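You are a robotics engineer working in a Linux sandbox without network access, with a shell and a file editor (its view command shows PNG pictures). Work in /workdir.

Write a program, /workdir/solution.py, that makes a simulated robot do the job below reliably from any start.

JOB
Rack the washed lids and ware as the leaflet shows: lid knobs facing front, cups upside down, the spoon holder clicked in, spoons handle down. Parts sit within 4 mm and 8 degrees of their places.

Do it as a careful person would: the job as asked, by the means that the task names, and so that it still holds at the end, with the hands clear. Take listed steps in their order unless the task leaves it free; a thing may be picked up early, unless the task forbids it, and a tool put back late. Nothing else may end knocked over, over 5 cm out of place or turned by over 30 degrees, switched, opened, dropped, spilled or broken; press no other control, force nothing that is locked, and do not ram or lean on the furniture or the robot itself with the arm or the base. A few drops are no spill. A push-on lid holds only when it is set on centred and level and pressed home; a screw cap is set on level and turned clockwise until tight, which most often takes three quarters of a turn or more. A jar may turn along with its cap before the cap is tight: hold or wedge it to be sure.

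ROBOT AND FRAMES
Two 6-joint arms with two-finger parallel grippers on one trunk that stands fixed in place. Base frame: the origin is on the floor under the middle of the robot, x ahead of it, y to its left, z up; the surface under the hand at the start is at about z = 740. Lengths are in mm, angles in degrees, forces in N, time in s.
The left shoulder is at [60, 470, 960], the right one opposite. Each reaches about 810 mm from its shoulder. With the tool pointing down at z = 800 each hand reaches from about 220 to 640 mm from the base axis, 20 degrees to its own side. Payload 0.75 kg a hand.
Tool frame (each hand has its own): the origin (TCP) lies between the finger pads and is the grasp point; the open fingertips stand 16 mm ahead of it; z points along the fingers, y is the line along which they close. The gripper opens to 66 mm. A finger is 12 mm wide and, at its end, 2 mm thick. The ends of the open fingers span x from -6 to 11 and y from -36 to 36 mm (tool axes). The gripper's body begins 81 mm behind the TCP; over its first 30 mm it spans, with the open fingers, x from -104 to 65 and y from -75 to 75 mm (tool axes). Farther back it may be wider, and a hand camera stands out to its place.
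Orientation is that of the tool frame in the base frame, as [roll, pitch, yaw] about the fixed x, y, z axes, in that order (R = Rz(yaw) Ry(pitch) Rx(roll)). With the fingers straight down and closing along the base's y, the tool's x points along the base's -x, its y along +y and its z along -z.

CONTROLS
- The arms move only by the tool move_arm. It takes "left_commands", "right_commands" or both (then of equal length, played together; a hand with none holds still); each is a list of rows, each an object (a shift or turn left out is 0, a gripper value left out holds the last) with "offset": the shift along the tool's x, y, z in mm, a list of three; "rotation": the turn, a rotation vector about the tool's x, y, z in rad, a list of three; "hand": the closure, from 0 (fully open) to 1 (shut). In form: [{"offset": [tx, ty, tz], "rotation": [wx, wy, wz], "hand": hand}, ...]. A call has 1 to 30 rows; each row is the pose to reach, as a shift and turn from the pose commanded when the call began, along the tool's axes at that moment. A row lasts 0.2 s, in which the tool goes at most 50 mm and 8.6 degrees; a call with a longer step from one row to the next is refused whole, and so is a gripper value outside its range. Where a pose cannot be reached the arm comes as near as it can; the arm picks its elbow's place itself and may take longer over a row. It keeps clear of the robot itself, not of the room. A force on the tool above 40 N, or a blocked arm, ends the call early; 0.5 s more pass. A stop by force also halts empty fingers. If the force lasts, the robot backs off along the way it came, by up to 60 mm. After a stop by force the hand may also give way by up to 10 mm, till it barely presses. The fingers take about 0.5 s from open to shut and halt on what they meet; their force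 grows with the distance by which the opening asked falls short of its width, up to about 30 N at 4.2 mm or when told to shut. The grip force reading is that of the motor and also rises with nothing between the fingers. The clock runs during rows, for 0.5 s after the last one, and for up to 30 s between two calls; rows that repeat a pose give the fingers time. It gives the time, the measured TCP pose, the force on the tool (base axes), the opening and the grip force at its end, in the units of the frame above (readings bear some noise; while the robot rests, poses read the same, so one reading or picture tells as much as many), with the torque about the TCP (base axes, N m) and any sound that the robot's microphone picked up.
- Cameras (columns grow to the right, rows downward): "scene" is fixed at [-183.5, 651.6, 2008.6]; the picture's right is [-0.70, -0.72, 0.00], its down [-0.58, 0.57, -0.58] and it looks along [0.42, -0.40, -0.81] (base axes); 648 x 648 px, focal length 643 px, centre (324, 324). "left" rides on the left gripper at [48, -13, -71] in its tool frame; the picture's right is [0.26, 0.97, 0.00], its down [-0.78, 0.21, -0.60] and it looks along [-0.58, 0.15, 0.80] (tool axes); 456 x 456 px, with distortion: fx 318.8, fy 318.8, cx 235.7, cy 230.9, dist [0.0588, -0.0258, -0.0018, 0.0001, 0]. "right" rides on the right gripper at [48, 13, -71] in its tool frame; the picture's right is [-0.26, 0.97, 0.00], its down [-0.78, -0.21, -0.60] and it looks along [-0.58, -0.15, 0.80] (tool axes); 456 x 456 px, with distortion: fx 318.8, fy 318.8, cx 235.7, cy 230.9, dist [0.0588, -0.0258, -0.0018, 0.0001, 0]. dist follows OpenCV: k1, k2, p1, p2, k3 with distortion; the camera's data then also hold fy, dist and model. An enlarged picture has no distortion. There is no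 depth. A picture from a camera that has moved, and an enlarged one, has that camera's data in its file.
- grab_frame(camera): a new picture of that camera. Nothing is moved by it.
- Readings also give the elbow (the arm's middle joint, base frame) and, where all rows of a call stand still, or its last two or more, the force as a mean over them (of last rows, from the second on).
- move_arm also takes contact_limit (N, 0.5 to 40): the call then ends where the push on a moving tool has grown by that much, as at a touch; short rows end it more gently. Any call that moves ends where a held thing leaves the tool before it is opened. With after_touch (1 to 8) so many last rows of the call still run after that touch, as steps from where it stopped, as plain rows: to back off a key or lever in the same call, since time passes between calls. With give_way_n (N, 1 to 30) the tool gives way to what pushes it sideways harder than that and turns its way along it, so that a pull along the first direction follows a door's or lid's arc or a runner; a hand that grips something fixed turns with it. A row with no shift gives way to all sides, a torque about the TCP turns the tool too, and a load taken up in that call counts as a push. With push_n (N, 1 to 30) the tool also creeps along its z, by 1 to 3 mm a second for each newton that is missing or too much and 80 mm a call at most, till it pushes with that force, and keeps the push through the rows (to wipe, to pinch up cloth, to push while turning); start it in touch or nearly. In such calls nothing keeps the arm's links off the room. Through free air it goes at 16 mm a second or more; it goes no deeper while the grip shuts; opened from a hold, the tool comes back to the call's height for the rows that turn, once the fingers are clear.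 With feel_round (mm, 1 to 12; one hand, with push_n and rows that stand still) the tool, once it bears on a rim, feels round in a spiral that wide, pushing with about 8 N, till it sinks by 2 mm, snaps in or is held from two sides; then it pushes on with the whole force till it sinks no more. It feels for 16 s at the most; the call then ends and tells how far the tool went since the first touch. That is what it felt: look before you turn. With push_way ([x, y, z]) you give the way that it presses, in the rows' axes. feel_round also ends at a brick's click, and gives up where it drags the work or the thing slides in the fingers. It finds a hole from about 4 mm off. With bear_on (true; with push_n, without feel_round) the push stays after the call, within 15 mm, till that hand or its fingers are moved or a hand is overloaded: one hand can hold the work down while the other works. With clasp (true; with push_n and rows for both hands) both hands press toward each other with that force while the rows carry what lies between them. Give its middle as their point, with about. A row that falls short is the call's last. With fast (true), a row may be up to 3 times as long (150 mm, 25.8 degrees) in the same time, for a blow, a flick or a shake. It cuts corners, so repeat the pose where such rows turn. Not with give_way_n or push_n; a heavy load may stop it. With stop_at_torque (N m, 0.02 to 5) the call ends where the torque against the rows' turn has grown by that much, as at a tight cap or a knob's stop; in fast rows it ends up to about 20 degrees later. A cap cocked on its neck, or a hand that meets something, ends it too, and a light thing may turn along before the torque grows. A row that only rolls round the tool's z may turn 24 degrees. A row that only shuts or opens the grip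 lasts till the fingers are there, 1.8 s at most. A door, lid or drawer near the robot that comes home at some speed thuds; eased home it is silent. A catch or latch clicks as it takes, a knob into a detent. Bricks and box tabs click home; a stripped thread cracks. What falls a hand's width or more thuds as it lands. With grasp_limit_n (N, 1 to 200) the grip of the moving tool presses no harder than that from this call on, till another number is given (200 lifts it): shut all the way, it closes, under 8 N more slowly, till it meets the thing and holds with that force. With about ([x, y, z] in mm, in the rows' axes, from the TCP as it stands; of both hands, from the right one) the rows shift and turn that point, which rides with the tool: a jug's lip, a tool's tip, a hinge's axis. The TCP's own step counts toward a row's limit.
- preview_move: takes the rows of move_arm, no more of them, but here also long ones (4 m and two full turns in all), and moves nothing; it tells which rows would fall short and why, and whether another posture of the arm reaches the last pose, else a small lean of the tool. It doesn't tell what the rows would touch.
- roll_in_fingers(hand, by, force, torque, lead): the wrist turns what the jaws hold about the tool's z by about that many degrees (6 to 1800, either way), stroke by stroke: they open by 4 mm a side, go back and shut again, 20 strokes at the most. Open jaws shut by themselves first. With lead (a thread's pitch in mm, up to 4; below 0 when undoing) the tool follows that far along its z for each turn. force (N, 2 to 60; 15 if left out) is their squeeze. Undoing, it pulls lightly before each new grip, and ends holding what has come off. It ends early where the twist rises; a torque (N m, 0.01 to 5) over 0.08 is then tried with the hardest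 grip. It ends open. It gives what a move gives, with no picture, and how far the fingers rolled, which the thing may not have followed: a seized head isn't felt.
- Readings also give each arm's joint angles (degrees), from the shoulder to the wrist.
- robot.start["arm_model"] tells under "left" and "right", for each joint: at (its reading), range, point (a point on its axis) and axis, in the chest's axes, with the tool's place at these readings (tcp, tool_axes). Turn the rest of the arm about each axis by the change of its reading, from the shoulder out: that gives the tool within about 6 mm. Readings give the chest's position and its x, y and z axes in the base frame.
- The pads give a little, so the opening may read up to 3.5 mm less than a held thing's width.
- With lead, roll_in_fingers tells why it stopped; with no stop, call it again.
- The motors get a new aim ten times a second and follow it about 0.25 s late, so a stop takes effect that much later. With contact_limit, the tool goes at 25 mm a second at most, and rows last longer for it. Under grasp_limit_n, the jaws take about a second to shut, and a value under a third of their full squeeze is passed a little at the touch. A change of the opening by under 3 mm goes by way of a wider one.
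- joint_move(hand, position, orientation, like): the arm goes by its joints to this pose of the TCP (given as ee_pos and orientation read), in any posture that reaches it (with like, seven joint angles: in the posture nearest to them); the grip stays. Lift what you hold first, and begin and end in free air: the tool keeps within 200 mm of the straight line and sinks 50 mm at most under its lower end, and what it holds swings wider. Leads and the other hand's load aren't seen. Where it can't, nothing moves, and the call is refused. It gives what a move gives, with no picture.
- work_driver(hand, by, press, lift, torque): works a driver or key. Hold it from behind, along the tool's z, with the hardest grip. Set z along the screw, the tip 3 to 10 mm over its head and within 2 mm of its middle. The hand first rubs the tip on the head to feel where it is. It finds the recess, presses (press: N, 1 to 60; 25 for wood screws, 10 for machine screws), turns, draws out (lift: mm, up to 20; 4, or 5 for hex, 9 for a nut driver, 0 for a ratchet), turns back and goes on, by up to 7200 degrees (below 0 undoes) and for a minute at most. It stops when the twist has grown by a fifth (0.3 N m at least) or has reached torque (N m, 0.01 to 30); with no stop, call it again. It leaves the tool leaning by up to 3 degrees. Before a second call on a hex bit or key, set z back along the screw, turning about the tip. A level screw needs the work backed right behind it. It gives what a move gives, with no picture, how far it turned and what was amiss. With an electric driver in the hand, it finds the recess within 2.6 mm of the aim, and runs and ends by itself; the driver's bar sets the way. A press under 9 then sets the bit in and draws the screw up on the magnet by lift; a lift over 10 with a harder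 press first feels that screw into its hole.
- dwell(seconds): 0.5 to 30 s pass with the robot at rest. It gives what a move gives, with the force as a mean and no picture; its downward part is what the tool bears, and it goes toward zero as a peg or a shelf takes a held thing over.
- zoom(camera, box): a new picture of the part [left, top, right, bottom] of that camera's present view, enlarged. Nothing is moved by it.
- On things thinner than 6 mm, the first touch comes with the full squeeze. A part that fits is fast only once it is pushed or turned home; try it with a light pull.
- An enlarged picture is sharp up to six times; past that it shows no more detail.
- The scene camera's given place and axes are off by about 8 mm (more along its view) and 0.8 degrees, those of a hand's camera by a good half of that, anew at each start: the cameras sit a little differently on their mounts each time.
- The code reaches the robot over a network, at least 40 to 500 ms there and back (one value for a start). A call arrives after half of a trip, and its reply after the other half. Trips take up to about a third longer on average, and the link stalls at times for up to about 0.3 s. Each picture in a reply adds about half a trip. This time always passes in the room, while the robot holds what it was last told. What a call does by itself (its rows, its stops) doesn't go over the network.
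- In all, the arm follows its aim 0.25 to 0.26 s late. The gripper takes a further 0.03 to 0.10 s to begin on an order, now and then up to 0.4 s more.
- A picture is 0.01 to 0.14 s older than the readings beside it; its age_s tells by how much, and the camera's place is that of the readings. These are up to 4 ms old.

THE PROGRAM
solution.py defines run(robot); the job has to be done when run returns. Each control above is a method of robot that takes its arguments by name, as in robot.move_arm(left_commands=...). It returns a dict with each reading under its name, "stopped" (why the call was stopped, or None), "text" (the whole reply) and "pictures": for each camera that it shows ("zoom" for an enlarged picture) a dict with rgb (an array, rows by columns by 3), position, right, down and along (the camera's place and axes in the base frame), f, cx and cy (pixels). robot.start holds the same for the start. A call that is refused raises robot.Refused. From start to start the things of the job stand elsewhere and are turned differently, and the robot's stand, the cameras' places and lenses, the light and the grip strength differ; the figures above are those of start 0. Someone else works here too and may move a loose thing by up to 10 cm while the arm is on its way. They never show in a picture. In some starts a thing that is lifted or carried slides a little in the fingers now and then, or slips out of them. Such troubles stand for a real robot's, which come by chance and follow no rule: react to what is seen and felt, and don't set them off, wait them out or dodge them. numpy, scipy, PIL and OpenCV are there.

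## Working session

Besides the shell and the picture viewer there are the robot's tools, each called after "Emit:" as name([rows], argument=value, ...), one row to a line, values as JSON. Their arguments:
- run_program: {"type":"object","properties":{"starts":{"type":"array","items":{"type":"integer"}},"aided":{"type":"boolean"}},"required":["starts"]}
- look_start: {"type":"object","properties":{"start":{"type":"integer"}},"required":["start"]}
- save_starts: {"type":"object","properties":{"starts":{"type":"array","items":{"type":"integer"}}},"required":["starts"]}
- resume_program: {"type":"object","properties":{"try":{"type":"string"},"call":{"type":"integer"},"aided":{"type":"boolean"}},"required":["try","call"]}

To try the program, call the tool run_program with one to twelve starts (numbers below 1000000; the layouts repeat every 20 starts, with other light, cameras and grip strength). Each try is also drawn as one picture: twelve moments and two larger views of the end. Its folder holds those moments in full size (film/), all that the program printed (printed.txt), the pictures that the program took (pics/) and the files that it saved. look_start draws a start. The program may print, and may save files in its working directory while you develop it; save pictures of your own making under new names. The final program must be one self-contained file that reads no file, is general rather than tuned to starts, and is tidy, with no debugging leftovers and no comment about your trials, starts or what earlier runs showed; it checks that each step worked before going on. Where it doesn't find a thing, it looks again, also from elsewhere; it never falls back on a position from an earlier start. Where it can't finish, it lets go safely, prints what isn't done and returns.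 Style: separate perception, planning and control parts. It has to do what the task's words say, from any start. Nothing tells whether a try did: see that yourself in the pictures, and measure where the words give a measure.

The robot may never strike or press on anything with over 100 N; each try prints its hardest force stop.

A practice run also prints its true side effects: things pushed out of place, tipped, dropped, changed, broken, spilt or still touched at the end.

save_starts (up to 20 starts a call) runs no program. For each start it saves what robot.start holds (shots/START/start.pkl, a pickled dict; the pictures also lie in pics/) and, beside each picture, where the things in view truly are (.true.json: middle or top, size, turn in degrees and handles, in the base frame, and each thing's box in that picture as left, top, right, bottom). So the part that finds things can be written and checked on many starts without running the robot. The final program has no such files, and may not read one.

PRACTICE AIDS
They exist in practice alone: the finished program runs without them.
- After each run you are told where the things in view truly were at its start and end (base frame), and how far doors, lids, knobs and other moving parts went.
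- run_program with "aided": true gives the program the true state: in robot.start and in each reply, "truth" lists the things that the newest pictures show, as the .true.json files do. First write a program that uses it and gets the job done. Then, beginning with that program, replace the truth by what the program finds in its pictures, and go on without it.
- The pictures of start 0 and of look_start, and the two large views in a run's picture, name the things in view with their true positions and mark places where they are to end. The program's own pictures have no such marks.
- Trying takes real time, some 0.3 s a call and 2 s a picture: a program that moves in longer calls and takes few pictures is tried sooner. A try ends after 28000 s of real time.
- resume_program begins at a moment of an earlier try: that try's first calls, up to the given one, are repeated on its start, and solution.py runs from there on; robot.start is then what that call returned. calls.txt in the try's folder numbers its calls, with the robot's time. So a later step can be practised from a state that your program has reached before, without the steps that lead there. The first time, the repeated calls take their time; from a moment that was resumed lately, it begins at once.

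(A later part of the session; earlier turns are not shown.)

```bash
cd /workdir/dev; cat src/50_planning.py src/55_grips.py
```

```text
# ======================================================================================================================
# Planning
# ======================================================================================================================

ROBOT_TABLE = Solids.box([-260, -620, 50], [178, 620, 96])
TRAY_RIMS = Solids.box([-500, -1500, -100], [1500, 1500, 15])
UNSEEN_THINGS = Solids.box([-500, -1500, -100], [1500, 1500, 110])
BEHIND_RACK = Solids.box([0, -225, 0], [20, 225, 310]).moved(shift(168) @ rot_y(23)) + Solids.box([345, -1500, 0], [500, 1500, 900]) \
    + Solids.box([-500, -1200, 0], [500, -980, 900])
CLOTHS = Solids.box([-180, 600, 0], [300, 900, 60])
JOINT_LEVERS = np.array([10.0, 10.0, 7.0, 3.5, 4.0, 2.5])  # about how far a degree moves the hand
PLAN_LOW, PLAN_HIGH = np.array([-120.0, -70, 22, -160, 11, -165]), np.array([120.0, 68, 150, 160, 114, 165])
PLAN_SLACK = np.array([8.0, 1.5, 5, 8, 5, 4])  # how far a correction may go beyond these


class Thing:
    """A piece of ware: where it was last seen, which arm holds it, and the place in the rack that it has been put in."""

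    def __init__(self, kind, pose):
        self.kind, self.shape, self.pose = kind, SHAPES[kind], pose
        self.held = False
        self.place = None

    def points(self):
        """A few dozen points spread over it."""
        return apply(self.pose, self.shape.balls[::1 + len(self.shape.balls) // 40, :3])


class Room:
    """What is known to stand round the robot."""

    def __init__(self):
        self.rack, self.things, self.surveyed = None, [], False
        self.level_patches = []  # middle and radius of each patch that a wide thing has lain on

    def ware(self, without=()):
        return Solids.join(t.shape.solids.moved(t.pose) for t in self.things if not t.held and t not in without)

    def fixtures(self):
        if self.rack is None:
            return ROBOT_TABLE + BEHIND_RACK.moved(shift(440)).only([True, True, False])
        return ROBOT_TABLE + (RACK.solids + BEHIND_RACK).moved(self.rack)

    def near_work(self, without=()):
        """What a hand must miss when it reaches down to a thing."""
        return self.fixtures() + self.ware(without)

    def on_the_way(self, without=()):
        """What a hand must miss on its way from one place to the next."""
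        if not self.surveyed:
            return self.fixtures() + UNSEEN_THINGS
        return self.fixtures() + self.ware(without) + TRAY_RIMS + CLOTHS.moved(self.rack)

    def free_spots(self, thing):
        """Poses at which a thing can be stood for a while: on the rack's bare floor, or where a wide thing has lain."""
        radius = (norm(thing.shape.balls[:, :2], axis=1) + thing.shape.balls[:, 3]).max()
        spots = list(apply(self.rack, [(x, y, RACK_FLOOR) for x, y in [(-28, -30), (-28, -53)] + SHORT_PEGS]))
        spots += [middle + way * (size - radius) for middle, size in self.level_patches if size > radius for way in circle(8)]
        obstacles = self.ware([thing])
        poses = [shift(*spot) @ rot_z(heading(thing.pose)) for spot in spots]
        return [pose for pose in poses if obstacles.gap(move_balls(pose, thing.shape.balls)) > 10]


class Body:
    """An arm's bulk in the world, with its fingers at one opening and perhaps a load: a shape and its pose in the tool frame."""

    def __init__(self, side, shoulder, opening, load=None):
        self.side, self.shoulder, self.opening, self.load = side, shoulder, opening, load
        loads = [move_balls(load[1], load[0].balls)] if load else []
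        self.front = np.vstack([finger_balls(opening)] + loads)
        self.hand = hand_balls(side) + [0, 0, 0, 3]

    def holding(self, opening, load=None):
        return Body(self.side, self.shoulder, opening, load)

    def tool(self, joints):
        return self.shoulder @ tool_pose(joints)

    def solve(self, tools, loosely=False):
        """The joints for tool poses; NaN where they are out of range."""
        joints, slack = solve_joints(inverse(self.shoulder) @ tools)[..., 0, :], PLAN_SLACK * loosely
        return np.where(((joints > PLAN_LOW - slack) & (joints < PLAN_HIGH + slack)).all(-1, keepdims=True), joints, np.nan)

    def line(self, start, end, step=8.0):
        """The joints along the straight way between two tool poses."""
        twist = to_twist(inverse(start) @ end)
        count = math.ceil(max(norm(twist[:3]), 3 * norm(twist[3:]), 1e-3) / step)
        return self.solve(between(start, end, np.linspace(0, 1, count + 1)), loosely=True)

    def limbs(self, links):
        base = self.shoulder[:3, 3]
        return [(base - 130 * EZ, base + 30 * EZ, 70)] + limb_ends(links)

    def solids(self, joints, with_load=True):
        links = self.shoulder @ link_poses(joints)
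        parts = [Solids.rod(*limb) for limb in self.limbs(links)] + [hand_solids(self.opening).moved(links[6])]
        return Solids.join(parts + ([self.load[0].solids.moved(links[6] @ self.load[1])] if self.load and with_load else []))

    def gap(self, joints, obstacles):
        """The least distance from the obstacles and from the arm itself."""
        links = self.shoulder @ link_poses(joints)
        limbs = self.limbs(links)
        front, hand = move_balls(links[6], self.front), move_balls(links[6], self.hand)
        arm = np.vstack([ball_chain(a, b, r + 4, r + 4, 2 + int(norm(b - a) / 45)) for a, b, r in limbs[2:]])
        own = Solids.join(Solids.rod(*limb) for limb in limbs[:4])
        return min(obstacles.gap(front, 40), obstacles.gap(hand, 40), obstacles.gap(arm, 40), TRAY_RIMS.gap(hand, 40),
                   own.gap(np.vstack([front, hand[self.hand[:, 2] > -140]]), 40) + 6)

    def least_gap(self, path, obstacles, enough=-np.inf):
        """The least gap along a path; the search ends at once when it falls to enough."""
        least = -np.inf if np.isnan(path).any() else np.inf
        for joints in path:
            if least <= enough:
                break
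            least = min(least, self.gap(joints, obstacles))
        return least

    def free(self, start, end, obstacles, margin):
        length, done = travel_length(start, end), 0.0
        while done < length:
            gap = self.gap(start + (end - start) * done / length, obstacles)
            if gap < margin:
                return False
            done += max(gap - margin / 2, 5.0)
        return True


def travel_length(start, end):
    return norm((end - start) * JOINT_LEVERS, axis=-1)


def strain(joints):
    """How near a posture comes to the ends of the joints' ranges: 0 when well inside, NaN when outside."""
    room = np.minimum(joints - PLAN_LOW, PLAN_HIGH - joints)
    return (np.maximum(1 - room / [18, 8, 18, 18, 14, 18], 0) ** 2).sum(-1)


def plan_path(body, start, goal, obstacles, margin=16.0):
    """Postures from start to goal whose straight joins keep clear of the obstacles, or None."""
    ends = [min(margin, body.gap(joints, obstacles) - 1.5) for joints in (start, goal)]
    if min(ends) >= margin and body.free(start, goal, obstacles, margin):
        return [start, goal]
    random = np.random.default_rng(0)
    nodes = [start, goal]
    for joints, height, back in itertools.product((start, goal, (start + goal) / 2), (25, 70, 140), (0, 60)):
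        nodes.append(body.solve(shift(z=height) @ body.tool(joints) @ shift(z=-back)))
    for spread in (0, 12, 25, 40):
        around = between_joints(start, goal, random.uniform(size=30 if spread else 0)) + [0, -spread / 2, 0, 0, 0, 0]
        nodes += list(np.clip(around + random.normal(size=around.shape) * spread, PLAN_LOW, PLAN_HIGH))
        nodes = nodes[:2] + [n for n in nodes[2:] if not np.isnan(n).any() and body.gap(n, obstacles) > margin]
        lengths = travel_length(np.array(nodes)[:, None], np.array(nodes)) + 60
        lengths[0, 1] *= 1 if min(ends) >= margin else 4
        checked = set()
        for _ in range(150):
            before = csgraph.dijkstra(lengths, indices=1, return_predecessors=True)[1]
            if before[0] < 0:
                break
            route = [0]
            while route[-1] != 1:
                route.append(before[route[-1]])
            for i, j in set(zip(route, route[1:])) - checked:
                if not body.free(nodes[i], nodes[j], obstacles, min([margin] + [ends[k] for k in (i, j) if k < 2])):
                    lengths[i, j] = lengths[j, i] = np.inf
                    break
                checked.add((i, j))
            else:
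                return [nodes[i] for i in route]
    return None


def between_joints(start, end, shares):
    return start + np.multiply.outer(shares, end - start)


def viewpoints(body, target, distances, elevations, rolls=(0,)):
    """Postures in which the hand's camera sees a point between the open fingers, and where the camera then is."""
    mount = camera_mount(body.side)
    sight = frame(mount[:3, 3], [-0.48, -0.13 * MIRROR[body.side], 0.87], EX)
    azimuth, elevation, roll, distance = grid(range(-180, 180, 15), elevations, rolls, distances).T
    eyes = shift(*target) @ rot_z(azimuth) @ rot_y(90 + elevation) @ rot_z(roll)
    eyes[:, :3, 3] -= distance[:, None] * eyes[:, :3, 2]
    joints = body.solve(eyes @ inverse(sight))
    reached = ~np.isnan(joints[:, 0])
    return joints[reached], eyes[reached, :3, 3]


def clearest_view(body, lens, postures, costs, points, screens, obstacles, margin):
    """The index of the free posture for which its cost and the share of the points that it does not see are least."""
    least, best = np.inf, None
    for index in np.argsort(costs)[:250]:
        if costs[index] >= least:
            break
        tool = body.tool(postures[index])
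        camera = Camera(lens, tool @ camera_mount(body.side), hand_solids(body.opening).moved(tool))
        cost = costs[index] + 3 * (1 - camera.sees(points, screens).mean())
        if cost < least and body.gap(postures[index], obstacles) >= margin:
            least, best = cost, index
    return best


def lowest_points(points):
    """Of the points of a thing that is let down, those that go in first."""
    return points[points[:, 2] < points[:, 2].min() + 12]


def rest_postures(side):
    """Postures with the hand drawn in and high up."""
    return np.array([[waist * MIRROR[side], lean, 112, 0, 92, 0] for waist in (0, -25, 25, -50, -75) for lean in (-38, -52)], float)


def telling_postures(calibration, side, postures, now):
    """The postures in the order of how much a sight of the rack from them would tell, less a little for the way there."""
    noise = np.array([0.6] * 3 + [0.1] * 3)
    slopes = np.array([calibration.slopes(side, joints - calibration.offsets(side)) for joints in postures]) / noise[:, None]
    gains = np.linalg.slogdet(np.eye(6) + slopes @ calibration.covariance @ np.swapaxes(slopes, 1, 2))[1]
    return np.argsort(travel_length(now, postures) / 2500 - gains / gains.max() * 2)


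class Grips:
    """The ways to hold one kind of thing: tool poses in its frame with their costs, and the turns that leave it looking the same."""

    def __init__(self, choices, spins, width, opening):
        self.tools, self.costs = (np.array(column) for column in zip(*choices))
        self.spins, self.width, self.opening = np.array(spins), width, opening

    def only(self, grip):
        """The one way in which a thing is held now, given as its pose in the tool frame."""
        return Grips([(inverse(grip), 0.0)], self.spins, self.width, self.opening)


def pinches(point, depth, tilts, cost=0.0, stance=np.eye(4)):
    """Tool poses from above that close along y on a point, depth behind the fingertips, tilted about y."""
    return [(shift(*point) @ stance @ rot_y(tilt) @ DOWN @ rot_z(flip) @ shift(-PAD_MIDDLE, 0, depth - FINGERTIP), cost + (tilt / 55) ** 2)
            for tilt in tilts for flip in (0, 180)]


def make_grips():
    round_spins = rot_z(np.arange(0, 360, 8))
    grips = {kind: Grips(pinches([0, 0, height - 6], 9, (0, 12, 24, 36, 48)), round_spins, 41.0, 62.0)
             for kind, (_, height) in LID_SIZES.items()}
    grips["tumbler"] = Grips(pinches([0, 0, 72], 8, (0, 15, 30, 40, 48, 56, 64, 72)), round_spins, 50.0, 66.0)
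    grips["bowl"] = Grips(pinches([0, 0, 23], 9, (0, 15, 30, 42)), round_spins, 54.0, 66.0)
    wall = [pinch for tilt in range(-40, 41, 10) for pinch in pinches([0, 82.3, 5 + 5 * abs(math.sin(tilt * DEG))], 0, [tilt], 0, rot_x(-20.5))]
    grips["plate"] = Grips(wall, round_spins, 3.0, 16.0)
    tubes = pinches([18, 0, 52], 9, range(-30, 46, 15))
    for azimuth in (-25, 0, 25):
        tubes += pinches([54, 0, 52], 9, (0, 15, 30, 42, 54), 0.6 + abs(azimuth) / 40, rot_z(azimuth))
    grips["holder"] = Grips(tubes, rot_z([0, 180]), 25.0, 44.0)
    handle = [pinch for x in (4, 10, 16) for pinch in pinches([x, 0, 0], 6, range(0, 61, 10))]
    grips["spoon"] = Grips(handle, rot_x([0, 180]), 8.0, 24.0)
    return grips


GRIPS = make_grips()
BACK_OFF, LIFT, CHANGEOVER_COST = 50.0, 40.0, 1.5


class Station:
    """A pose at which a thing is taken or let go. The open hand comes and goes along its fingers, the load straight up and down."""

    def __init__(self, pose, rise, obstacles, in_air=False):
        self.pose, self.rise, self.obstacles, self.in_air = pose, rise, obstacles, in_air

    def strains(self, body, tools):
        ends = (tools, tools @ shift(z=-BACK_OFF), shift(z=self.rise) @ tools)
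        return np.nan_to_num(np.max([strain(body.solve(end)) for end in ends], 0), nan=np.inf)

    def crowding(self, body, grips, tool):
        """A cost for how near the arm comes to other things; infinite if it would touch one."""
        gap = body.holding(grips.opening).least_gap(body.line(tool, tool @ shift(z=-BACK_OFF), 25), self.obstacles, 0.5)
        if gap > 0.5:
            gap = min(gap, body.holding(grips.width).least_gap(body.line(tool, shift(z=self.rise) @ tool, 25)[1:], self.obstacles, 0.5))
        return (max(10 - gap, 0) / 6) ** 2 if gap > 0.5 else np.inf


def plan_transfer(body, grips, stations, worst=np.inf):
    """The cost of the best grip that serves all stations, and its tool pose at each; (inf, None) if none costs less than worst."""
    tools = np.array([station.pose @ grips.spins @ grips.tools[:, None] for station in stations])
    costs = np.array([station.strains(body, poses) for station, poses in zip(stations, tools)])
    checked = np.zeros(costs.shape, bool)
    while True:
        totals = grips.costs + costs.min(2).sum(0)
        grip = totals.argmin()
        if totals[grip] >= worst:
            return np.inf, None
        picks = [(k, grip, costs[k, grip].argmin()) for k in range(len(stations))]
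        pending = [pick for pick in picks if not checked[pick]]
        if not pending:
            return totals[grip], [tools[pick] for pick in picks]
        pick = pending[-1]
        costs[pick] += stations[pick[0]].crowding(body, grips, tools[pick])
        checked[pick] = True


class Leg:
    """One arm's share of a thing's way: the stations at which it takes the thing and lets it go."""

    def __init__(self, side, start, end):
        self.side, self.start, self.end = side, start, end


def changeovers(room, thing, giver):
    """Pairs of stations at which one arm can leave a thing and the other take it: the plate in the air, the rest on a free spot."""
    obstacles = room.near_work([thing])
    if thing.kind == "plate":
        for x, y in grid([330, 400], [-80, 0, 80]):
            halves = {side: Solids.box([-500, y, 200], [900, y + 900 * MIRROR[side], 900]) for side in SIDES}
            pair = [Station(shift(x, y, 250), 0.0, obstacles + halves[side], in_air=True) for side in (giver, other(giver))]
            pair[0].twin = pair[1]
            yield pair
    else:
        for spot in room.free_spots(thing):
            yield [Station(spot, LIFT, obstacles)] * 2


def plan_leg(bodies, room, thing, target, holder=None, grip=None):
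    """The next leg of a thing's way to a station: the whole way if one arm does it with ease, else as far as a changeover."""
    grips = GRIPS[thing.kind]
    start = Station(thing.pose, LIFT, room.near_work([thing]))

    def first_cost(side, end, worst):
        if holder:
            return plan_transfer(bodies[side], grips.only(grip), [end], worst)[0]
        return plan_transfer(bodies[side], grips, [start, end], worst)[0]

    least, leg = np.inf, None
    sides = [holder] if holder else SIDES
    for side in sides:
        cost = first_cost(side, target, least)
        if cost < least:
            least, leg = cost, Leg(side, start, target)
    for side in sides if least > CHANGEOVER_COST else ():
        for end, restart in changeovers(room, thing, side):
            cost = CHANGEOVER_COST + first_cost(side, end, least - CHANGEOVER_COST)
            if cost < least:
                cost += plan_transfer(bodies[other(side)], grips, [restart, target], least - cost)[0]
            if cost < least:
                least, leg = cost, Leg(side, start, end)
    return leg
```

```bash
cd /workdir/dev; cat src/60_control.py src/70_job.py
```

```text
# ======================================================================================================================
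# Control
# ======================================================================================================================

HELD_UP = 7.0  # a tool that stays this far above its aim is resting on something


class Setback(Exception):
    """A step did not work."""


def joint_readings(reply, side):
    angles, sign = reply[side + "_joint angles"], MIRROR[side]
    return np.array([sign * angles[0], angles[1], angles[3], sign * angles[4], angles[5], sign * angles[6]], float)


class Arm:
    """Moves one arm in the world frame. Its joints are soft and have friction, so their aims lead the angles wanted."""

    def __init__(self, robot, side, calibration):
        self.robot, self.side, self.calibration = robot, side, calibration
        self.thing = self.grip = None  # what it holds, and that thing's pose in the tool frame
        self.aim, self.push, self.trim = None, np.zeros(6), np.zeros(6)
        self.read(robot.start)

    def read(self, reply):
        self.reply, self.width = reply, reply[self.side + "_width"]
        pose = shift(*reply[self.side + "_ee_pos"])
        pose[:3, :3] = Rotation.from_euler("xyz", reply[self.side + "_orientation"], degrees=True).as_matrix()
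        self.readings = nearest_joints(inverse(shoulder_pose(self.side)) @ pose, joint_readings(reply, self.side))

    @property
    def joints(self):
        return self.readings + self.calibration.offsets(self.side)

    @property
    def body(self):
        load = (self.thing.shape, self.grip) if self.thing else None
        return Body(self.side, self.calibration.shoulder(self.side), self.width, load)

    @property
    def tool(self):
        return self.calibration.shoulder(self.side) @ tool_pose(self.joints)

    def lead(self, joints, push):
        """The aims at which the joints come to these angles when pushed in these directions."""
        torques = gravity_torques(joints)
        sag = torques * [0, 0.13, 0.13, 0.5, 0.15, 0] + [0, 0.2, 0, 0, 0, 0]
        friction = np.array([0.12, 0.3 + 0.07 * abs(torques[1]), 0.4, 0.18, 0.16, 0.12])
        return joints - self.calibration.offsets(self.side) - sag + push * friction + self.trim

    def take_command(self):
        """Gives the arm an aim where it stands, so that later rows have a known pose to count from."""
        self.push, self.trim = np.zeros(6), np.zeros(6)
        aim = self.lead(self.joints, self.push)
        pose, sign = shoulder_pose(self.side) @ tool_pose(aim), MIRROR[self.side]
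        self.read(self.robot.joint_move(
            hand=self.side, position=pose[:3, 3].tolist(), orientation=(Rotation.from_matrix(pose[:3, :3]).as_euler("xyz") / DEG).tolist(),
            like=[float(a) for a in (sign * aim[0], aim[1], 0, aim[2], sign * aim[3], aim[4], sign * aim[5])]))
        self.aim = aim

    def play(self, aims):
        """Sends joint aims, one for each row."""
        for first in range(0, len(aims), 30):
            part = aims[first:first + 30]
            twists = to_twist(inverse(tool_pose(self.aim)) @ tool_pose(part))
            rows = [{"offset": t[:3].tolist(), "rotation": (t[3:] * DEG).tolist()} for t in twists]
            self.read(self.robot.move_arm(**{self.side + "_commands": rows}))
            self.aim = part[-1]
            if self.reply["stopped"] or "out of reach" in self.reply["text"]:
                self.aim = None
                raise Setback(f"the {self.side} arm was stopped: {self.reply['stopped'] or 'out of reach'}")

    def follow(self, path):
        """Passes through postures, one for each row."""
        if np.isnan(path).any():
            raise Setback(f"the {self.side} arm cannot reach that far")
        if self.aim is None:
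            self.take_command()
        aims, last = [], self.joints
        for joints in path:
            moving = abs(joints - last) * JOINT_LEVERS > 0.45
            self.push, last = np.where(moving, np.sign(joints - last), self.push), np.where(moving, joints, last)
            aims.append(self.lead(joints, self.push))
        self.play(np.array(aims))

    def travel(self, corners, step=None):
        """Goes through postures in straight joins, easing off at each. A row is at most step millimetres long."""
        step = step or (24.0 if self.thing else 38.0)
        path = []
        for start, end in zip(corners, corners[1:]):
            tools = tool_pose(between_joints(start, end, np.linspace(0, 1, 13)))
            twists = to_twist(inverse(tools[:-1]) @ tools[1:])
            count = math.ceil(12 * max(norm(twists[:, :3], axis=1).max(), 5.5 * norm(twists[:, 3:], axis=1).max(), 0.1) / step)
            speeds = np.r_[0.25, 0.6, np.ones(max(count - 1, 0)), 0.6, 0.25]
            path += list(between_joints(start, end, np.cumsum(speeds) / speeds.sum()))
        self.trim = self.trim / 2
        self.follow(np.array(path))

    def slide(self, tool, step=8.0):
        """Takes the tool along a straight line."""
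        self.follow(self.body.line(self.tool, tool, step)[1:])

    def miss(self, tool, points):
        """How far points that ride with the tool are from where they would be at this tool pose."""
        return apply(self.tool, points) - apply(tool, points)

    def steer(self, tool):
        """Trims the aims by what the joints now lack of a tool pose."""
        errors = np.nan_to_num(self.body.solve(tool, loosely=True) - self.joints)
        self.trim = np.clip(self.trim + np.where(errors * self.push > 0, 0.65, 0.35) * errors, -1.0, 1.0)

    def settle(self, tool, tolerance=1.0, points=np.zeros((1, 3)), weights=(1, 1, 1), tries=12):
        """Goes to a tool pose and corrects the aim till the points are within the tolerance; gives how far off they stay."""
        for attempt in range(tries + 1):
            miss = norm(self.miss(tool, points) * weights, axis=1).max()
            if miss < tolerance * max(1, attempt / 6) or attempt == tries:
                return miss
            if attempt:
                self.steer(tool)
            self.slide(tool)

    def let_down(self, tool, heights, points):
        """Goes down through heights over a tool pose, steering at each, and gives the height at which it ends or is held up."""
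        for height in heights:
            self.slide(shift(z=height) @ tool)
            lag = self.miss(shift(z=height) @ tool, points)[:, 2].mean()
            if lag > HELD_UP:
                break
            self.steer(shift(z=height + lag * (0.2 if height > 4 else 1.0)) @ tool)
        return height + lag

    def set_opening(self, opening, **options):
        hand = float(np.clip(1 - opening / FULL_OPENING, 0, 1))
        self.read(self.robot.move_arm(**{self.side + "_commands": [{"hand": hand}]}, **options))


class Cameras:
    """Takes pictures and gives them their true poses."""

    def __init__(self, robot, calibration, arms):
        self.robot, self.calibration, self.arms = robot, calibration, arms
        self.lenses = robot.start["pictures"]
        self.scene_pose, self.scene_trusted = calibration.trunk() @ camera_pose(self.lenses["scene"]), False

    def blockers(self, name, without=None):
        """The robot as it stands, but for one held thing."""
        return Solids.join([ROBOT_TABLE] + [arm.body.solids(arm.joints, arm.thing is not without) for arm in self.arms.values()])

    def camera(self, name, without=None):
        pose = self.scene_pose if name == "scene" else self.calibration.camera(name, self.arms[name].readings)
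        return Camera(self.lenses[name], pose, self.blockers(name, without))

    def take(self, name, points=None, border=0.0, without=None):
        """A view from a camera, enlarged to some points with a border of so many millimetres if they are given."""
        camera = self.camera(name, without)
        half = np.inf
        if points is not None:
            pixels = np.clip(camera.project(points), 0, camera.size)
            half = max(np.ptp(pixels, axis=0).max() / 2 + border * camera.focal / norm(points.mean(0) - camera.eye), camera.size[0] / 11)
        if half < 0.42 * camera.size[0]:
            middle = np.clip((pixels.min(0) + pixels.max(0)) / 2, half + 1, camera.size - half - 1).astype(int)
            picture = self.robot.zoom(camera=name, box=[int(v) for v in np.r_[middle - int(half), middle + int(half)]])["pictures"]["zoom"]
        else:
            picture = self.robot.grab_frame(camera=name)["pictures"][name]
        if name == "scene":
            return View(picture, self.scene_pose, camera.blockers)
        arm = self.arms[name]
        arm.readings = nearest_joints(inverse(shoulder_pose(name)) @ camera_pose(picture) @ inverse(camera_mount(name)), arm.readings)
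        return View(picture, self.calibration.camera(name, arm.readings), camera.blockers)


# ======================================================================================================================
# The job
# ======================================================================================================================

RACK_POINTS = grid([-110, 0, 125], [-150, -50, 50, 150], [35])
SIDE_AREAS = {"left": (-230, 330, 180, 700), "right": (-290, 300, -720, -180)}  # x from, x to, y from, y to in the rack's frame
GRIP_SPREAD = [2.5, 0.8, 2.5, 3.0, 7.0, 3.0]  # how a thing may have shifted and turned in the fingers
FINGER_END = np.array([[PAD_MIDDLE, 0, FINGERTIP]])


class Cell:
    """The robot in its room: moves that keep clear of things, and looks at them."""

    def __init__(self, robot):
        self.calibration, self.room = Calibration(), Room()
        self.arms = {side: Arm(robot, side, self.calibration) for side in SIDES}
        self.cameras = Cameras(robot, self.calibration, self.arms)

    def obstacles(self, side):
        partner = self.arms[other(side)]
        return self.room.on_the_way() + partner.body.solids(partner.joints).grown(8)

    def go(self, side, joints, margin=16.0):
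        arm = self.arms[side]
        if travel_length(arm.joints, joints) > 10:
            corners = plan_path(arm.body, arm.joints, joints, self.obstacles(side), margin)
            if corners is None:
                raise Setback(f"the {side} arm finds no free way")
            arm.travel(corners)

    def rest(self, side, points):
        """Draws an arm back to where it hides least of some points from the scene camera."""
        arm, postures = self.arms[side], rest_postures(side)
        hidden = [arm.body.solids(joints).grown(15).hide(self.cameras.scene_pose[:3, 3], points).mean() for joints in postures]
        self.go(side, postures[np.argmin(hidden + travel_length(arm.joints, postures) / 20000)])

    def find_rack(self):
        """Gives the rack a first rough place, from the scene camera or else from a hand."""
        region = grid(range(300, 700, 60), range(-400, 300, 60), [30])
        for side in SIDES:
            self.rest(side, region)
        for name in ("scene",) + SIDES:
            if name != "scene":
                postures, _ = viewpoints(self.arms[name].body, region.mean(0), [480], [60, 75])
                self.go(name, postures[np.nanargmin(strain(postures))], 40.0)
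            view = self.cameras.take(name, region if name == "scene" else None, 40)
            guesses = [shift(x, y) for x, y in grid([430, 550], [-260, -130, 0, 130])]
            found = [align_rack(guess, view, 110 / norm(guess[:3, 3] - view.eye) / DEG, range(-9, 10, 3)) for guess in guesses]
            pose = max(found, key=lambda pair: pair[0])[1]
            way = pose[:3, 3] - view.eye
            pose = shift(*(view.eye - way * view.eye[2] / way[2])) @ rot_z(heading(pose))
            fit = sight_rack(pose, view, 1.5 if name == "scene" else 8.0)
            if fit.support > 0.55 and fit.seen > 0.3:
                self.calibration.first_rack = self.room.rack = pose
                return
            if name != "scene":
                self.rest(name, region)
        raise Setback("the rack was not found")

    def calibrate(self, side):
        """Looks at the rack from many sides till the arm's errors are known."""
        arm, calibration = self.arms[side], self.calibration
        postures, _ = viewpoints(arm.body, apply(self.room.rack, [10, 20, 30]), [290, 370], [32, 48, 64, 80], [-100, -50, 0, 50, 100])
        postures = postures[strain(postures) < 0.5]
        postures = postures[np.random.default_rng(0).permutation(len(postures))[:160]]
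        sightings = 0
        for _ in range(16):
            margin = 38.0 if sightings < 2 else 20.0
            obstacles = self.obstacles(side)
            for index in telling_postures(calibration, side, postures, arm.joints):
                camera = Camera(self.cameras.lenses[side], arm.body.tool(postures[index]) @ camera_mount(side),
                                ROBOT_TABLE + hand_solids(arm.width).moved(arm.body.tool(postures[index])))
                if camera.sees(apply(self.room.rack, RACK_POINTS)).mean() > 0.65 and arm.body.gap(postures[index], obstacles) > margin:
                    break
            else:
                break
            self.go(side, postures[index], margin)
            postures = np.delete(postures, index, 0)
            view = self.cameras.take(side)
            fit = sight_rack(self.room.rack, view, np.clip(2.5 * calibration.doubt(side, arm.readings), 1.0, 15.0))
            if fit.support > 0.58:
                calibration.add(side, arm.readings, inverse(fit.pose) @ view.pose, fit.covariance)
                self.room.rack = calibration.rack()
                sightings += 1
            if sightings >= 9:
                return
        if sightings < 5:
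            raise Setback(f"the {side} hand does not see the rack well enough")

    def calibrate_scene_camera(self):
        view = self.cameras.take("scene", apply(self.room.rack, RACK_POINTS), 40)
        fit = sight_rack(self.room.rack, view, 3.0)
        self.cameras.scene_trusted = fit.support > 0.55 and fit.seen > 0.3
        if self.cameras.scene_trusted:
            self.cameras.scene_pose = self.room.rack @ inverse(fit.pose) @ view.pose

    def overlook(self, side, points, distances, count=1, earlier=(), subject=None, margin=22.0, zoom=True):
        """Views of some points from an arm's camera, each as clear and from as new a direction as can be."""
        arm, partner, target, views = self.arms[side], self.arms[other(side)], points.mean(0), []
        postures, eyes = viewpoints(arm.body, target, distances, [25, 40, 54, 66, 78] if subject else [42, 54, 66, 78], [-35, 0, 35])
        ways, earlier = unit(eyes - target), [unit(view.eye - target) for view in earlier]
        obstacles = self.obstacles(side)
        screens = self.room.near_work([subject]) + partner.body.solids(partner.joints, partner.thing is not subject)
        for _ in range(count):
            likeness = np.max([abs(ways @ way) for way in earlier], 0) if earlier else 0.0
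            costs = strain(postures) + travel_length(arm.joints, postures) / 4000 + norm(eyes - target, axis=1) / 800
            costs += 1.5 * likeness ** 3 - (0.0 if subject else 0.8) * ways[:, 2]
            index = clearest_view(arm.body, self.cameras.lenses[side], postures, costs, points, screens, obstacles, margin)
            if index is None:
                break
            self.go(side, postures[index])
            views.append(self.cameras.take(side, points if zoom else None, 35, subject))
            earlier.append(ways[index])
        return views

    def scene_views(self, points, border, subject=None):
        """The scene camera's view of some points, if it can see them."""
        if self.cameras.scene_trusted and self.cameras.camera("scene", subject).sees(points).mean() > 0.2:
            return [self.cameras.take("scene", points, border, subject)]
        return []

    def survey(self, side):
        """Finds the ware on one side of the rack."""
        x0, x1, y0, y1 = SIDE_AREAS[side]
        points = apply(self.room.rack, grid(np.linspace(x0, x1, 5), np.linspace(y0, y1, 5), [30]))
        self.rest(side, points)
        views = self.scene_views(points, 10)
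        missing = dict(WARE[side])
        for parts in ((points[:15], points[10:]), (points[0::5], points[4::5], points[20:]), (points[1::5], points[3::5])):
            for part in parts:
                views += self.overlook(side, part, [340, 400], 2 if len(part) > 5 else 1, zoom=False)
            chart = Chart(views, self.room.rack @ shift(x0 - 60, y0 - 40), (x1 - x0 + 100, y1 - y0 + 80))
            for kind in missing:
                poses = find_things(kind, missing[kind], chart, self.room.near_work()) if missing[kind] else []
                self.room.things += [Thing(kind, pose) for pose in poses]
                missing[kind] -= len(poses)
            if not any(missing.values()):
                break
        self.rest(side, apply(self.room.rack, RACK_POINTS))

    def prepare(self):
        self.find_rack()
        for side in SIDES:
            self.calibrate(side)
            self.rest(side, apply(self.room.rack, RACK_POINTS))
        self.calibrate_scene_camera()
        for side in SIDES:
            self.survey(side)
        self.room.surveyed = True

    def sight(self, thing, views):
        """Updates a resting thing's pose, and tells whether the views show it there or near by."""
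        others = self.room.near_work([thing])
        fit = fit_resting(thing.kind, thing.pose, views, others)
        if convincing(thing.kind, fit) and fit.support > LEAST_SUPPORT.get(thing.kind, 0.72) + 0.06:
            thing.pose = fit.pose
            return True
        corner = shift(thing.pose[0, 3] - 220, thing.pose[1, 3] - 220)
        poses = find_things(thing.kind, 1, Chart(views, corner, (440, 440)), self.room.ware([thing])) + [fit.pose] * convincing(thing.kind, fit)
        thing.pose = poses[0] if poses else thing.pose
        return bool(poses)

    def check_grip(self, side, views):
        """Measures how a held thing sits in the fingers."""
        arm, thing = self.arms[side], self.arms[side].thing
        fit = Fit(thing.shape, arm.tool @ arm.grip, GRIP_SPREAD, views, self.room.near_work(), arm.tool @ shift(PAD_MIDDLE, 0, 8))
        arm.grip, thing.pose = inverse(arm.tool) @ fit.pose, fit.pose
        return fit

    def watch(self, side, thing):
        """Views of a thing that is at one hand: from that hand, from the scene camera and from the other hand."""
        points = thing.points()
        views = [self.cameras.take(side, without=thing)] + self.scene_views(points, 25, thing)
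        return views + self.overlook(other(side), points, [230, 320, 420], 1, views[:1], thing, 40.0)


class Job(Cell):
    """Carries the things to their places."""

    def bodies(self):
        return {side: arm.body for side, arm in self.arms.items()}

    def holder(self, thing):
        return next((side for side, arm in self.arms.items() if arm.thing is thing), None)

    def station(self, thing, place):
        return Station(self.room.rack @ place.aim, place.rise, self.room.near_work([thing]))

    def reach(self, side, tool, tolerance):
        """Brings the open fingers in along their own axis."""
        arm = self.arms[side]
        for back in (14.0, 5.0):
            arm.slide(tool @ shift(z=-back))
            arm.steer(tool @ shift(z=-back))
        if arm.settle(tool, tolerance, FINGER_END) > 3.5:
            raise Setback(f"the {side} hand does not get to its grip")

    def pick(self, thing, leg):
        arm, grips, giver = self.arms[leg.side], GRIPS[thing.kind], self.holder(thing)
        arm.set_opening(grips.opening)
        views = []
        if not giver:
            views = self.scene_views(thing.points(), 110) + self.overlook(leg.side, thing.points(), [240, 300], 1, subject=thing, zoom=False)
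            if not self.sight(thing, views):
                raise Setback(f"the {thing.kind} is not in sight")
        for _ in range(4):
            expected = leg.start.pose = thing.pose
            _, tools = plan_transfer(arm.body, grips, [leg.start, leg.end])
            if tools is None:
                raise Setback(f"no grip for the {thing.kind}")
            self.go(leg.side, arm.body.solve(tools[0] @ shift(z=-BACK_OFF)))
            if giver:
                self.check_grip(giver, [self.cameras.take(side, without=thing) for side in SIDES] + self.scene_views(thing.points(), 25, thing))
            elif not self.sight(thing, views + [self.cameras.take(leg.side)]):
                raise Setback(f"the {thing.kind} is not in sight")
            if norm(apply(thing.pose @ inverse(expected), tools[0][:3, 3]) - tools[0][:3, 3]) < 6:
                break
        tool = thing.pose @ inverse(expected) @ tools[0]
        self.reach(leg.side, tool, 1.0)
        arm.set_opening(0.0)
        if giver:
            self.let_go(giver)
        arm.thing, arm.grip, thing.held, thing.place = thing, inverse(tool) @ thing.pose, True, None
        if not giver:
            arm.slide(shift(z=LIFT) @ tool)
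        self.check_grip(leg.side, [self.cameras.take(leg.side, without=thing)] + self.scene_views(thing.points(), 25, thing))

    def let_go(self, side):
        arm, thing = self.arms[side], self.arms[side].thing
        thing.pose, thing.held, arm.thing = arm.tool @ arm.grip, False, None
        tool = arm.tool
        arm.set_opening(GRIPS[thing.kind].opening)
        arm.slide(tool @ shift(z=-BACK_OFF))

    def put(self, side, station):
        arm, thing = self.arms[side], self.arms[side].thing
        _, tools = plan_transfer(arm.body, GRIPS[thing.kind].only(arm.grip), [station])
        goal = tools[0] @ arm.grip
        self.go(side, arm.body.solve(shift(z=station.rise) @ tools[0]))
        thing.pose = arm.tool @ arm.grip
        if station.in_air:
            return
        self.check_grip(side, self.watch(side, thing))
        tool = goal @ inverse(arm.grip)
        points = apply(inverse(tool), lowest_points(apply(goal, thing.shape.balls[:, :3])))
        arm.settle(shift(z=station.rise) @ tool, 1.0, points, (1, 1, 0.3))
        arm.let_down(tool, np.linspace(station.rise, 5, math.ceil(station.rise / 10) + 1)[1:], points)
        self.check_grip(side, [self.cameras.take(name, None if name == side else thing.points(), 25, thing) for name in SIDES])
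        tool = goal @ inverse(arm.grip)
        arm.settle(shift(z=3) @ tool, 0.8, points, (1, 1, 0.3))
        arm.let_down(tool, [0.5] if thing.kind != "holder" else [0, -3, -6, -9, -12], points)
        self.let_go(side)
        views = self.watch(side, thing)
        fit = Fit(thing.shape, goal, [2.5, 2.5, 2.5, 4, 4, 4], views, self.room.near_work([thing]))
        thing.pose = fit.pose
        self.rest(other(side), thing.points())

    def bring(self, thing, place):
        while thing.place is not place:
            target = self.station(thing, place)
            leg = plan_leg(self.bodies(), self.room, thing, target)
            if leg is None:
                raise Setback(f"no way to bring the {thing.kind} to its place")
            self.rest(other(leg.side), thing.points())
            self.pick(thing, leg)
            self.put(leg.side, leg.end)
            if leg.end.in_air:
                taker = other(leg.side)
                self.pick(thing, Leg(taker, leg.end.twin, target))
                self.rest(leg.side, thing.points())
                self.put(taker, target)
            if leg.end is target or leg.end.in_air:
                thing.place = place

    def fill(self, place):
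        things = [thing for thing in self.room.things if thing.kind == place.kind and thing.place is None]
        thing = min(things, key=lambda t: t.pose[0, 3])
        if thing.kind in LID_SIZES:
            self.room.level_patches.append((thing.pose[:3, 3].copy(), LID_SIZES[thing.kind][0]))
        self.bring(thing, place)
```

```bash
cd /workdir/dev; cat dbg.py mk.py build.sh dv.py sf.py b1.py; ls ../runs; df -h /workdir | tail -1
```

```text
import pickle, time, traceback, base64, zlib
np.set_printoptions(precision=1,suppress=True,linewidth=220)
LOG=[]; VIEWS=[]; QUIET=[True]; CALLS=[0]; CHECK={}; MOVES=[]
def slim(view):
    return dict(pic=dict(rgb=view.rgb.astype(np.uint8),f=view.focal,cx=view.centre[0]+.5,cy=view.centre[1]+.5,dist=view.lens),pose=view.pose,blockers=(view.blockers.poses,view.blockers.halves,view.blockers.rounds))
def vid(view):
    if not hasattr(view,'id'): view.id=len(VIEWS); VIEWS.append(slim(view))
    return view.id
def wrap(cls,name):
    def deco(f):
        old=getattr(cls,name); setattr(cls,name,lambda *a,**k:f(old,*a,**k))
    return deco
@wrap(Cameras,'take')
def _(old,self,name,*a,**k):
    v=old(self,name,*a,**k); vid(v); VIEWS[-1]['name']=name; return v
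@wrap(Fit,'__init__')
def _(old,self,shape,guess,spread,views,others=Solids(),pivot=None,search=True,**k):
    old(self,shape,guess,spread,views,others,pivot,search,**k)
    kind=[k for k,s in SHAPES.items() if s is shape]; kind=kind[0] if kind else 'rack'
    if search or kind=='rack':
        LOG.append(dict(kind=kind,guess=guess,spread=spread,views=[vid(v) for v in views],others=(others.poses,others.halves,others.rounds),pivot=pivot,search=search,pose=self.pose,support=self.support,seen=self.seen,call=CALLS[0]))
        if not QUIET[0]: print('  fit#%d'%(len(LOG)-1),kind,LOG[-1]['views'],'sup %.2f'%self.support,(np.array(self.supports)*100).astype(int),'seen %.1f'%self.seen,'tw',self.twist)
@wrap(Arm,'settle')
def _(old,self,tool,tol=1.0,points=np.zeros((1,3)),*a,**k):
    n=CALLS[0]; m0=self.miss(tool,points).mean(0); r=old(self,tool,tol,points,*a,**k); print('  settle',m0,'->',self.miss(tool,points).mean(0),'%d calls'%(CALLS[0]-n)); return r
@wrap(Arm,'let_down')
def _(old,self,tool,heights,points,*a,**k):
    out=[]; sl=self.slide
    def slide(t,*a,**k):
        sl(t,*a,**k); m=self.miss(t,points).mean(0); out.append('%.0f:(%.1f %.1f %.1f|%.0f)'%(t[2,3]-tool[2,3],*m,self.reply[self.side+'_ft_force'][2]))
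    self.slide=slide
    try: r=old(self,tool,heights,points,*a,**k)
    finally: del self.slide; print('  down',' '.join(out))
    return r
@wrap(Arm,'set_opening')
def _(old,self,o,**k):
    old(self,o,**k)
    if o==0: print('  shut: width %.1f force %.1f'%(self.width,self.reply[self.side+'_gripper_force']),'az %.0f el %.0f'%(math.degrees(math.atan2(self.tool[1,2],self.tool[0,2])),math.degrees(math.asin(-self.tool[2,2]))),self.joints.round())
class Proxy:
    def __init__(self,robot): self.robot=robot; self.start=robot.start; self.Refused=robot.Refused
    def __getattr__(self,name):
        def call(**k):
            r=getattr(self.robot,name)(**k); CALLS[0]+=1; t=r['text']
            MOVES.append((CALLS[0],name,k,{a:b for a,b in r.items() if a!='pictures'}))
            extra=[l for l in t.split('\n') if not l.startswith(('left_','right_','time','chest','left joints','right joints')) and l.strip() and name not in('zoom','grab_frame')]
            if r.get('stopped') or any(w in t.lower() for w in ('click','thud','sound','heard','crack','leant','reach')): print('  !! call',CALLS[0],name,r.get('stopped'),' / '.join(extra)[:400])
            return r
        return call
def snapshot(job):
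    A={s:dict({k:v for k,v in a.__dict__.items() if k not in('robot','calibration','thing','reply')},thing=job.room.things.index(a.thing) if a.thing else None) for s,a in job.arms.items()}
    names=[p.name for p in PLACES]
    return pickle.dumps(dict(call=CALLS[0],cal=job.calibration.__dict__,arms=A,scene=(job.cameras.scene_pose,job.cameras.scene_trusted),lenses={n:dict(p,rgb=np.zeros(np.shape(p['rgb']),np.uint8)) for n,p in job.cameras.lenses.items()},
        room={k:v for k,v in job.room.__dict__.items() if k!='things'},things=[(t.kind,{k:v for k,v in t.__dict__.items() if k not in('shape','place')},t.place.name if t.place else None) for t in job.room.things]))
def restore(robot,blob):
    d=pickle.loads(zlib.decompress(base64.b64decode(blob))); robot.start=dict(robot.start,pictures=d['lenses']); job=Job(robot); CALLS[0]=d['call']
    job.calibration.__dict__.update(d['cal']); job.room.__dict__.update(d['room']); job.cameras.scene_pose,job.cameras.scene_trusted=d['scene']
    for kind,dd,pl in d['things']:
        t=Thing(kind,dd['pose']); t.__dict__.update(dd); t.place=next((p for p in PLACES if p.name==pl),None); job.room.things.append(t)
    for s,a in job.arms.items():
        a.__dict__.update(d['arms'][s]); a.thing=None if a.thing is None else job.room.things[a.thing]
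    return job
PLACES=leaflet_places()
def dump(**k): pickle.dump(dict(views=VIEWS,fits=LOG,check=CHECK,moves=MOVES,**k),open('log.pkl','wb'))
def dev_run(robot,steps,blob=None):
    robot=Proxy(robot); job=None
    try:
        if blob: job=restore(robot,blob)
        else: job=Job(robot); job.prepare(); print('found',len(job.room.things),'rack',job.room.rack[:2,3],'%.1f'%heading(job.room.rack))
        QUIET[0]=False
        for i in steps:
            CHECK[i]=snapshot(job); print('STEP',i,PLACES[i].kind,'call',CALLS[0]); job.fill(PLACES[i])
        CHECK['end']=snapshot(job); print('END call',CALLS[0])
    except Exception: print(traceback.format_exc()[-900:])
    print('cpu %.0f'%time.process_time()); dump(rack=job.room.rack,things=[(t.kind,t.pose) for t in job.room.things])
SERVO=[]
@wrap(Arm,'follow')
def _(old,self,path):
    j0=self.joints.copy(); old(self,path); SERVO.append(dict(call=CALLS[0],side=self.side,j0=j0,goal=path[-1],j1=self.joints.copy(),aim=self.aim+self.calibration.offsets(self.side),push=self.push.copy(),trim=self.trim.copy(),n=len(path),held=self.thing.kind if self.thing else None))
@wrap(Job,'fill')
def _(old,self,place):
    old(self,place); t=[t for t in self.room.things if t.place is place]
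    if t:
        P=inverse(self.room.rack)@t[0].pose; d=P[:3,3]-place.pose[:3,3]; k=0 if place.kind=='spoon' else 2
        print('  RESULT',place.name,'off',d,'axis off',(P[:3,k]-place.pose[:3,k])/DEG,'x axis',P[:3,2-k]/DEG if place.kind in('spoon','holder') else '')
_dump=dump
def dump(**k): _dump(servo=SERVO,**k)
"""mk.py STEPS [RUN KEY] [extra.py]: builds solution.py for those steps, resuming from a checkpoint of a run"""
import sys,pickle,glob,base64,zlib,subprocess
extra=[a for a in sys.argv if a.endswith('.py')][1:]; A=[a for a in sys.argv if not a.endswith('.py')]
blob=None
if len(A)>1:
    f=glob.glob('/workdir/runs/%s*/log.pkl'%A[1])[0]; b=pickle.load(open(f,'rb'))['check'][A[2] if A[2]=='end' else int(A[2])]
    blob=base64.b64encode(zlib.compress(b)).decode(); print('try',f.split('/')[-2],'call',pickle.loads(b)['call'])
open('/tmp/run.py','w').write('\ndef run(robot): dev_run(robot,%s,%r)\n'%(A[0],blob))
subprocess.run(['./build.sh','dbg.py',*extra,'/tmp/run.py'],cwd='/workdir/dev')
#!/bin/bash
# build.sh [extra files]: sources (+ development files) -> solution.py
cd /workdir/dev; cat src/*.py > lib.py; cat lib.py "$@" > ../solution.py; python3 -c "import ast;ast.parse(open('/workdir/solution.py').read())"
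from lib import *
import pickle, json, time, sys, glob
from PIL import Image
np.set_printoptions(precision=2,suppress=True,linewidth=200)
def tile(ims,nc,out='/tmp/a.png'):
    h=max(i.shape[0] for i in ims); w=max(i.shape[1] for i in ims)
    W=np.zeros((h*((len(ims)+nc-1)//nc),w*nc,3),np.uint8)
    for k,i in enumerate(ims): W[h*(k//nc):h*(k//nc)+i.shape[0],w*(k%nc):w*(k%nc)+i.shape[1]]=i
    Image.fromarray(W).save(out)
def show(view,items,size=456,crop=None,label='',gamma=.75,others=Solids(),raw=False):
    """items: (shape,pose); crop: margin factor round the first item"""
    pts=[]
    for shape,pose in items:
        o=Outline(shape,pose,view,others)
        if len(o): pts.append((o.trace(pose)[0],o.match(pose,.9*max(1.5,.8*o.scale))[3]))
    n=view.rgb.shape[0]; c=np.array([n/2,n/2]); h=n/2
    if crop and pts: lo,hi=pts[0][0].min(0),pts[0][0].max(0); c=(lo+hi)/2; h=min(max((hi-lo).max()/2*crop,20),n/2); c=np.clip(c,h,n-h)
    s=size/2/h; sg=-1 if view.pose[2,1]>0 else 1; s*=sg; M=np.array([[s,0,size/2-s*c[0]],[0,s,size/2-s*c[1]]])
    im=cv2.warpAffine((255*(view.rgb/255)**gamma).astype(np.uint8),M,(size,size),flags=cv2.INTER_CUBIC)
    for u,f in ([] if raw else pts):
        for q,ok in zip(u@M[:,:2].T+M[:,2],f): cv2.circle(im,tuple(np.round(q*16).astype(int)),14,(0,255,0) if ok else (255,0,0),-1,cv2.LINE_AA,4)
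    cv2.putText(im,label,(2,12),0,.45,(255,255,0),1,cv2.LINE_AA); return im
def rd(r,side):
    q=r[side+'_joint angles']; s=MIRROR[side]; return np.array([s*q[0],q[1],q[3],s*q[4],q[5],s*q[6]])
def pic_joints(pic,side,near): return nearest_joints(inverse(shoulder_pose(side))@camera_pose(pic)@inverse(camera_mount(side)),near)
KIND={'side plate':'plate','large pot lid':'large lid','medium pot lid':'medium lid','small pot lid':'small lid','tea tumbler':'tumbler','chutney bowl':'bowl','dessert spoon':'spoon','spoon holder':'holder'}
def mkview(v): return View(v['pic'],v['pose'],Solids(*v['blockers']))
def load(run):
    L=pickle.load(open(glob.glob('../runs/%s*/log.pkl'%run)[0],'rb')); L['start']=int(glob.glob('../runs/%s*/log.pkl'%run)[0].split('start')[1].split('/')[0]); return L
def truth(start,rack=None):
    T=json.load(open('/workdir/shots/%d/pics/000_scene.true.json'%(start%20)))['things']
    r=[t for t in T if t['name']=='draining rack'][0]; R=shift(r['centre'][0],r['centre'][1])@rot_z(r['yaw']+90)
    M=np.eye(4) if rack is None else rack@inverse(R); out=[]
    for t in T:
        if t['name'] in KIND:
            k=KIND[t['name']]; z=t['foot_top_z'][0]-740 if k!='spoon' else t['centre'][2]-740
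            out.append((k,M@shift(t['centre'][0],t['centre'][1],z)@rot_z(t['yaw'])))
    return out,M@R
"""sf.py RUN fit ids...: shows logged fits; env RAW=1 without overlay, SZ size, NC columns"""
from dv import *
import os
L=load(sys.argv[1]); ims=[]
for i in map(int,sys.argv[2:]):
    f=L['fits'][i]; sh=SHAPES.get(f['kind'],RACK)
    for v in f['views']:
        ims.append(show(mkview(L['views'][v]),[(sh,f['pose'])],size=int(os.environ.get('SZ',440)),crop=float(os.environ.get('CROP',1.3)),label='f%d v%d %s'%(i,v,L['views'][v]['name']),others=Solids(*f['others']),raw=os.environ.get('RAW')))
tile(ims,int(os.environ.get('NC',4)))
"""b1.py RUN [ids]: repeats logged fits from disturbed guesses; prints the scatter"""
import sys,os
from dv import *
import lib
if os.environ.get('OLD'):
    sys.path.insert(0,'/tmp'); import lib_old as M
else: M=lib
if os.environ.get('SET'): exec(os.environ['SET'],M.__dict__)
run=sys.argv[1]; L=load(run); ids=list(map(int,sys.argv[2:])) or [i for i,f in enumerate(L['fits']) if f['kind']!='rack']
rnd=np.random.default_rng(0); ims=[]; tot=[]; t0=time.time(); n=0
for i in ids:
    f=L['fits'][i]; V=[M.View(L['views'][v]['pic'],L['views'][v]['pose'],M.Solids(*L['views'][v]['blockers'])) for v in f['views']]
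    pv=f['guess'] if f['pivot'] is None else f['pivot']; sp=np.array(f['spread'],float); R=[]; sh=M.SHAPES[f['kind']]
    for k in range(5):
        g=pv@from_twist(rnd.normal(size=6)*sp*.7*(k>0))@inverse(pv)@(f['pose'] if k else f['guess'])
        R.append(M.Fit(sh,g,sp,V,M.Solids(*f['others']),f['pivot'] if f['pivot'] is not None else None)); n+=1
    lever=40 if f['kind'] in('spoon','holder','tumbler') else 50
    K=np.array([np.r_[apply(r.pose,[0,0,0]),apply(r.pose,[lever,0,0] if f['kind'] in('spoon',) else [0,0,lever])] for r in R]); m=np.median(K,0); d=np.maximum(norm((K-m)[:,:3],axis=1),norm((K-m)[:,3:],axis=1)); tot+=list(d)
    b=R[d.argmin()]
    if d.max()>1 or os.environ.get('ALL'): print(i,f['kind'],'dev',d.round(1),'sup',np.array([r.support for r in R]),'moved %.1f'%norm(b.pose[:3,3]-f['pose'][:3,3]))
    if len(sys.argv)>2: ims+=[show(mkview(L['views'][v]),[(SHAPES[f['kind']],b.pose)],size=450,crop=1.3,label='f%d v%d'%(i,v),others=Solids(*f['others'])) for v in f['views']]
tot=np.array(tot); print(run,'>1mm %.2f >2mm %.2f  %.2fs/fit'%((tot>1).mean(),(tot>2).mean(),(time.time()-t0)/n))
if ims: tile(ims,int(os.environ.get('NC',3)))
002_start1
003_start0
004_start0
005_start0
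005_start15
005_start2
006_start0
007_start0
008_start0
009_start0
010_start15
010_start2
010_start31
010_start38
010_start65
010_start9
011_start3
012_start3
013_start3
014_start3
015_start3
015_start47
016_start3
017_start3
018_start3
019_start3
020_start3
021_start3
022_start3
/dev/vda        252G  2.7G   79G   4% /
```

```bash
cd /workdir/dev; ./build.sh; python3 b1.py 022 19 21 22; ls ../runs/020_start3; cat ../runs/020_start3/printed.txt | tail -30
```

```text
022 >1mm 0.00 >2mm 0.00  0.54s/fit
calls.txt
film
film.png
log.pkl
pics
printed.txt
solution.py
  settle [1.1 0.3 3. ] -> [ 0.5  0.1 -0.1] 2 calls
  down 0:(0.6 -0.5 0.9|4)
  fit#6 small lid [10, 11, 12] sup 0.72 [75 72 66] seen 2.3 tw [ -0.3  -0.4   5.5  -0.1 -14.9   0. ]
  RESULT slot 4 off [-7.7 -0.4 -0.3] axis off [  1.9   0.1 -14.7] x axis 
STEP 4 holder call 249
  fit#7 holder [13, 14] sup 0.69 [51 87] seen 2.0 tw [ 1.   0.  -0.5  0.1  0.2  0. ]
  fit#8 holder [13, 14] sup 0.69 [58 78] seen 2.0 tw [-0.1  0.2 -0.2  0.2  0.2 -0. ]
  fit#9 holder [13, 14] sup 0.51 [41 59] seen 2.0 tw [-0.2  0.1 -0.1  0.1  0.2 -0. ]
  fit#10 holder [13, 14] sup 0.51 [44 58] seen 2.0 tw [-0.1  0.2  0.   0.1  0.1 -0. ]
last):
  File "solution.py", line 1776, in dev_run
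    CHECK[i]=snapshot(job); print('STEP',i,PLACES[i].kind,'call',CALLS[0]); job.fill(PLACES[i])
                                                                            ~~~~~~~~^^^^^^^^^^^
  File "solution.py", line 1716, in <lambda>
    old=getattr(cls,name); setattr(cls,name,lambda *a,**k:f(old,*a,**k))
                                                          ~^^^^^^^^^^^^
  File "solution.py", line 1786, in _
    old(self,place); t=[t for t in self.room.things if t.place is place]
    ~~~^^^^^^^^^^^^
  File "solution.py", line 1704, in fill
    self.bring(thing, place)
    ~~~~~~~~~~^^^^^^^^^^^^^^
  File "solution.py", line 1689, in bring
    self.pick(thing, leg)
    ~~~~~~~~~^^^^^^^^^^^^
  File "solution.py", line 1629, in pick
    raise Setback(f"the {thing.kind} is not in sight")
<run_path>.Setback: the holder is not in sight

cpu 9
```

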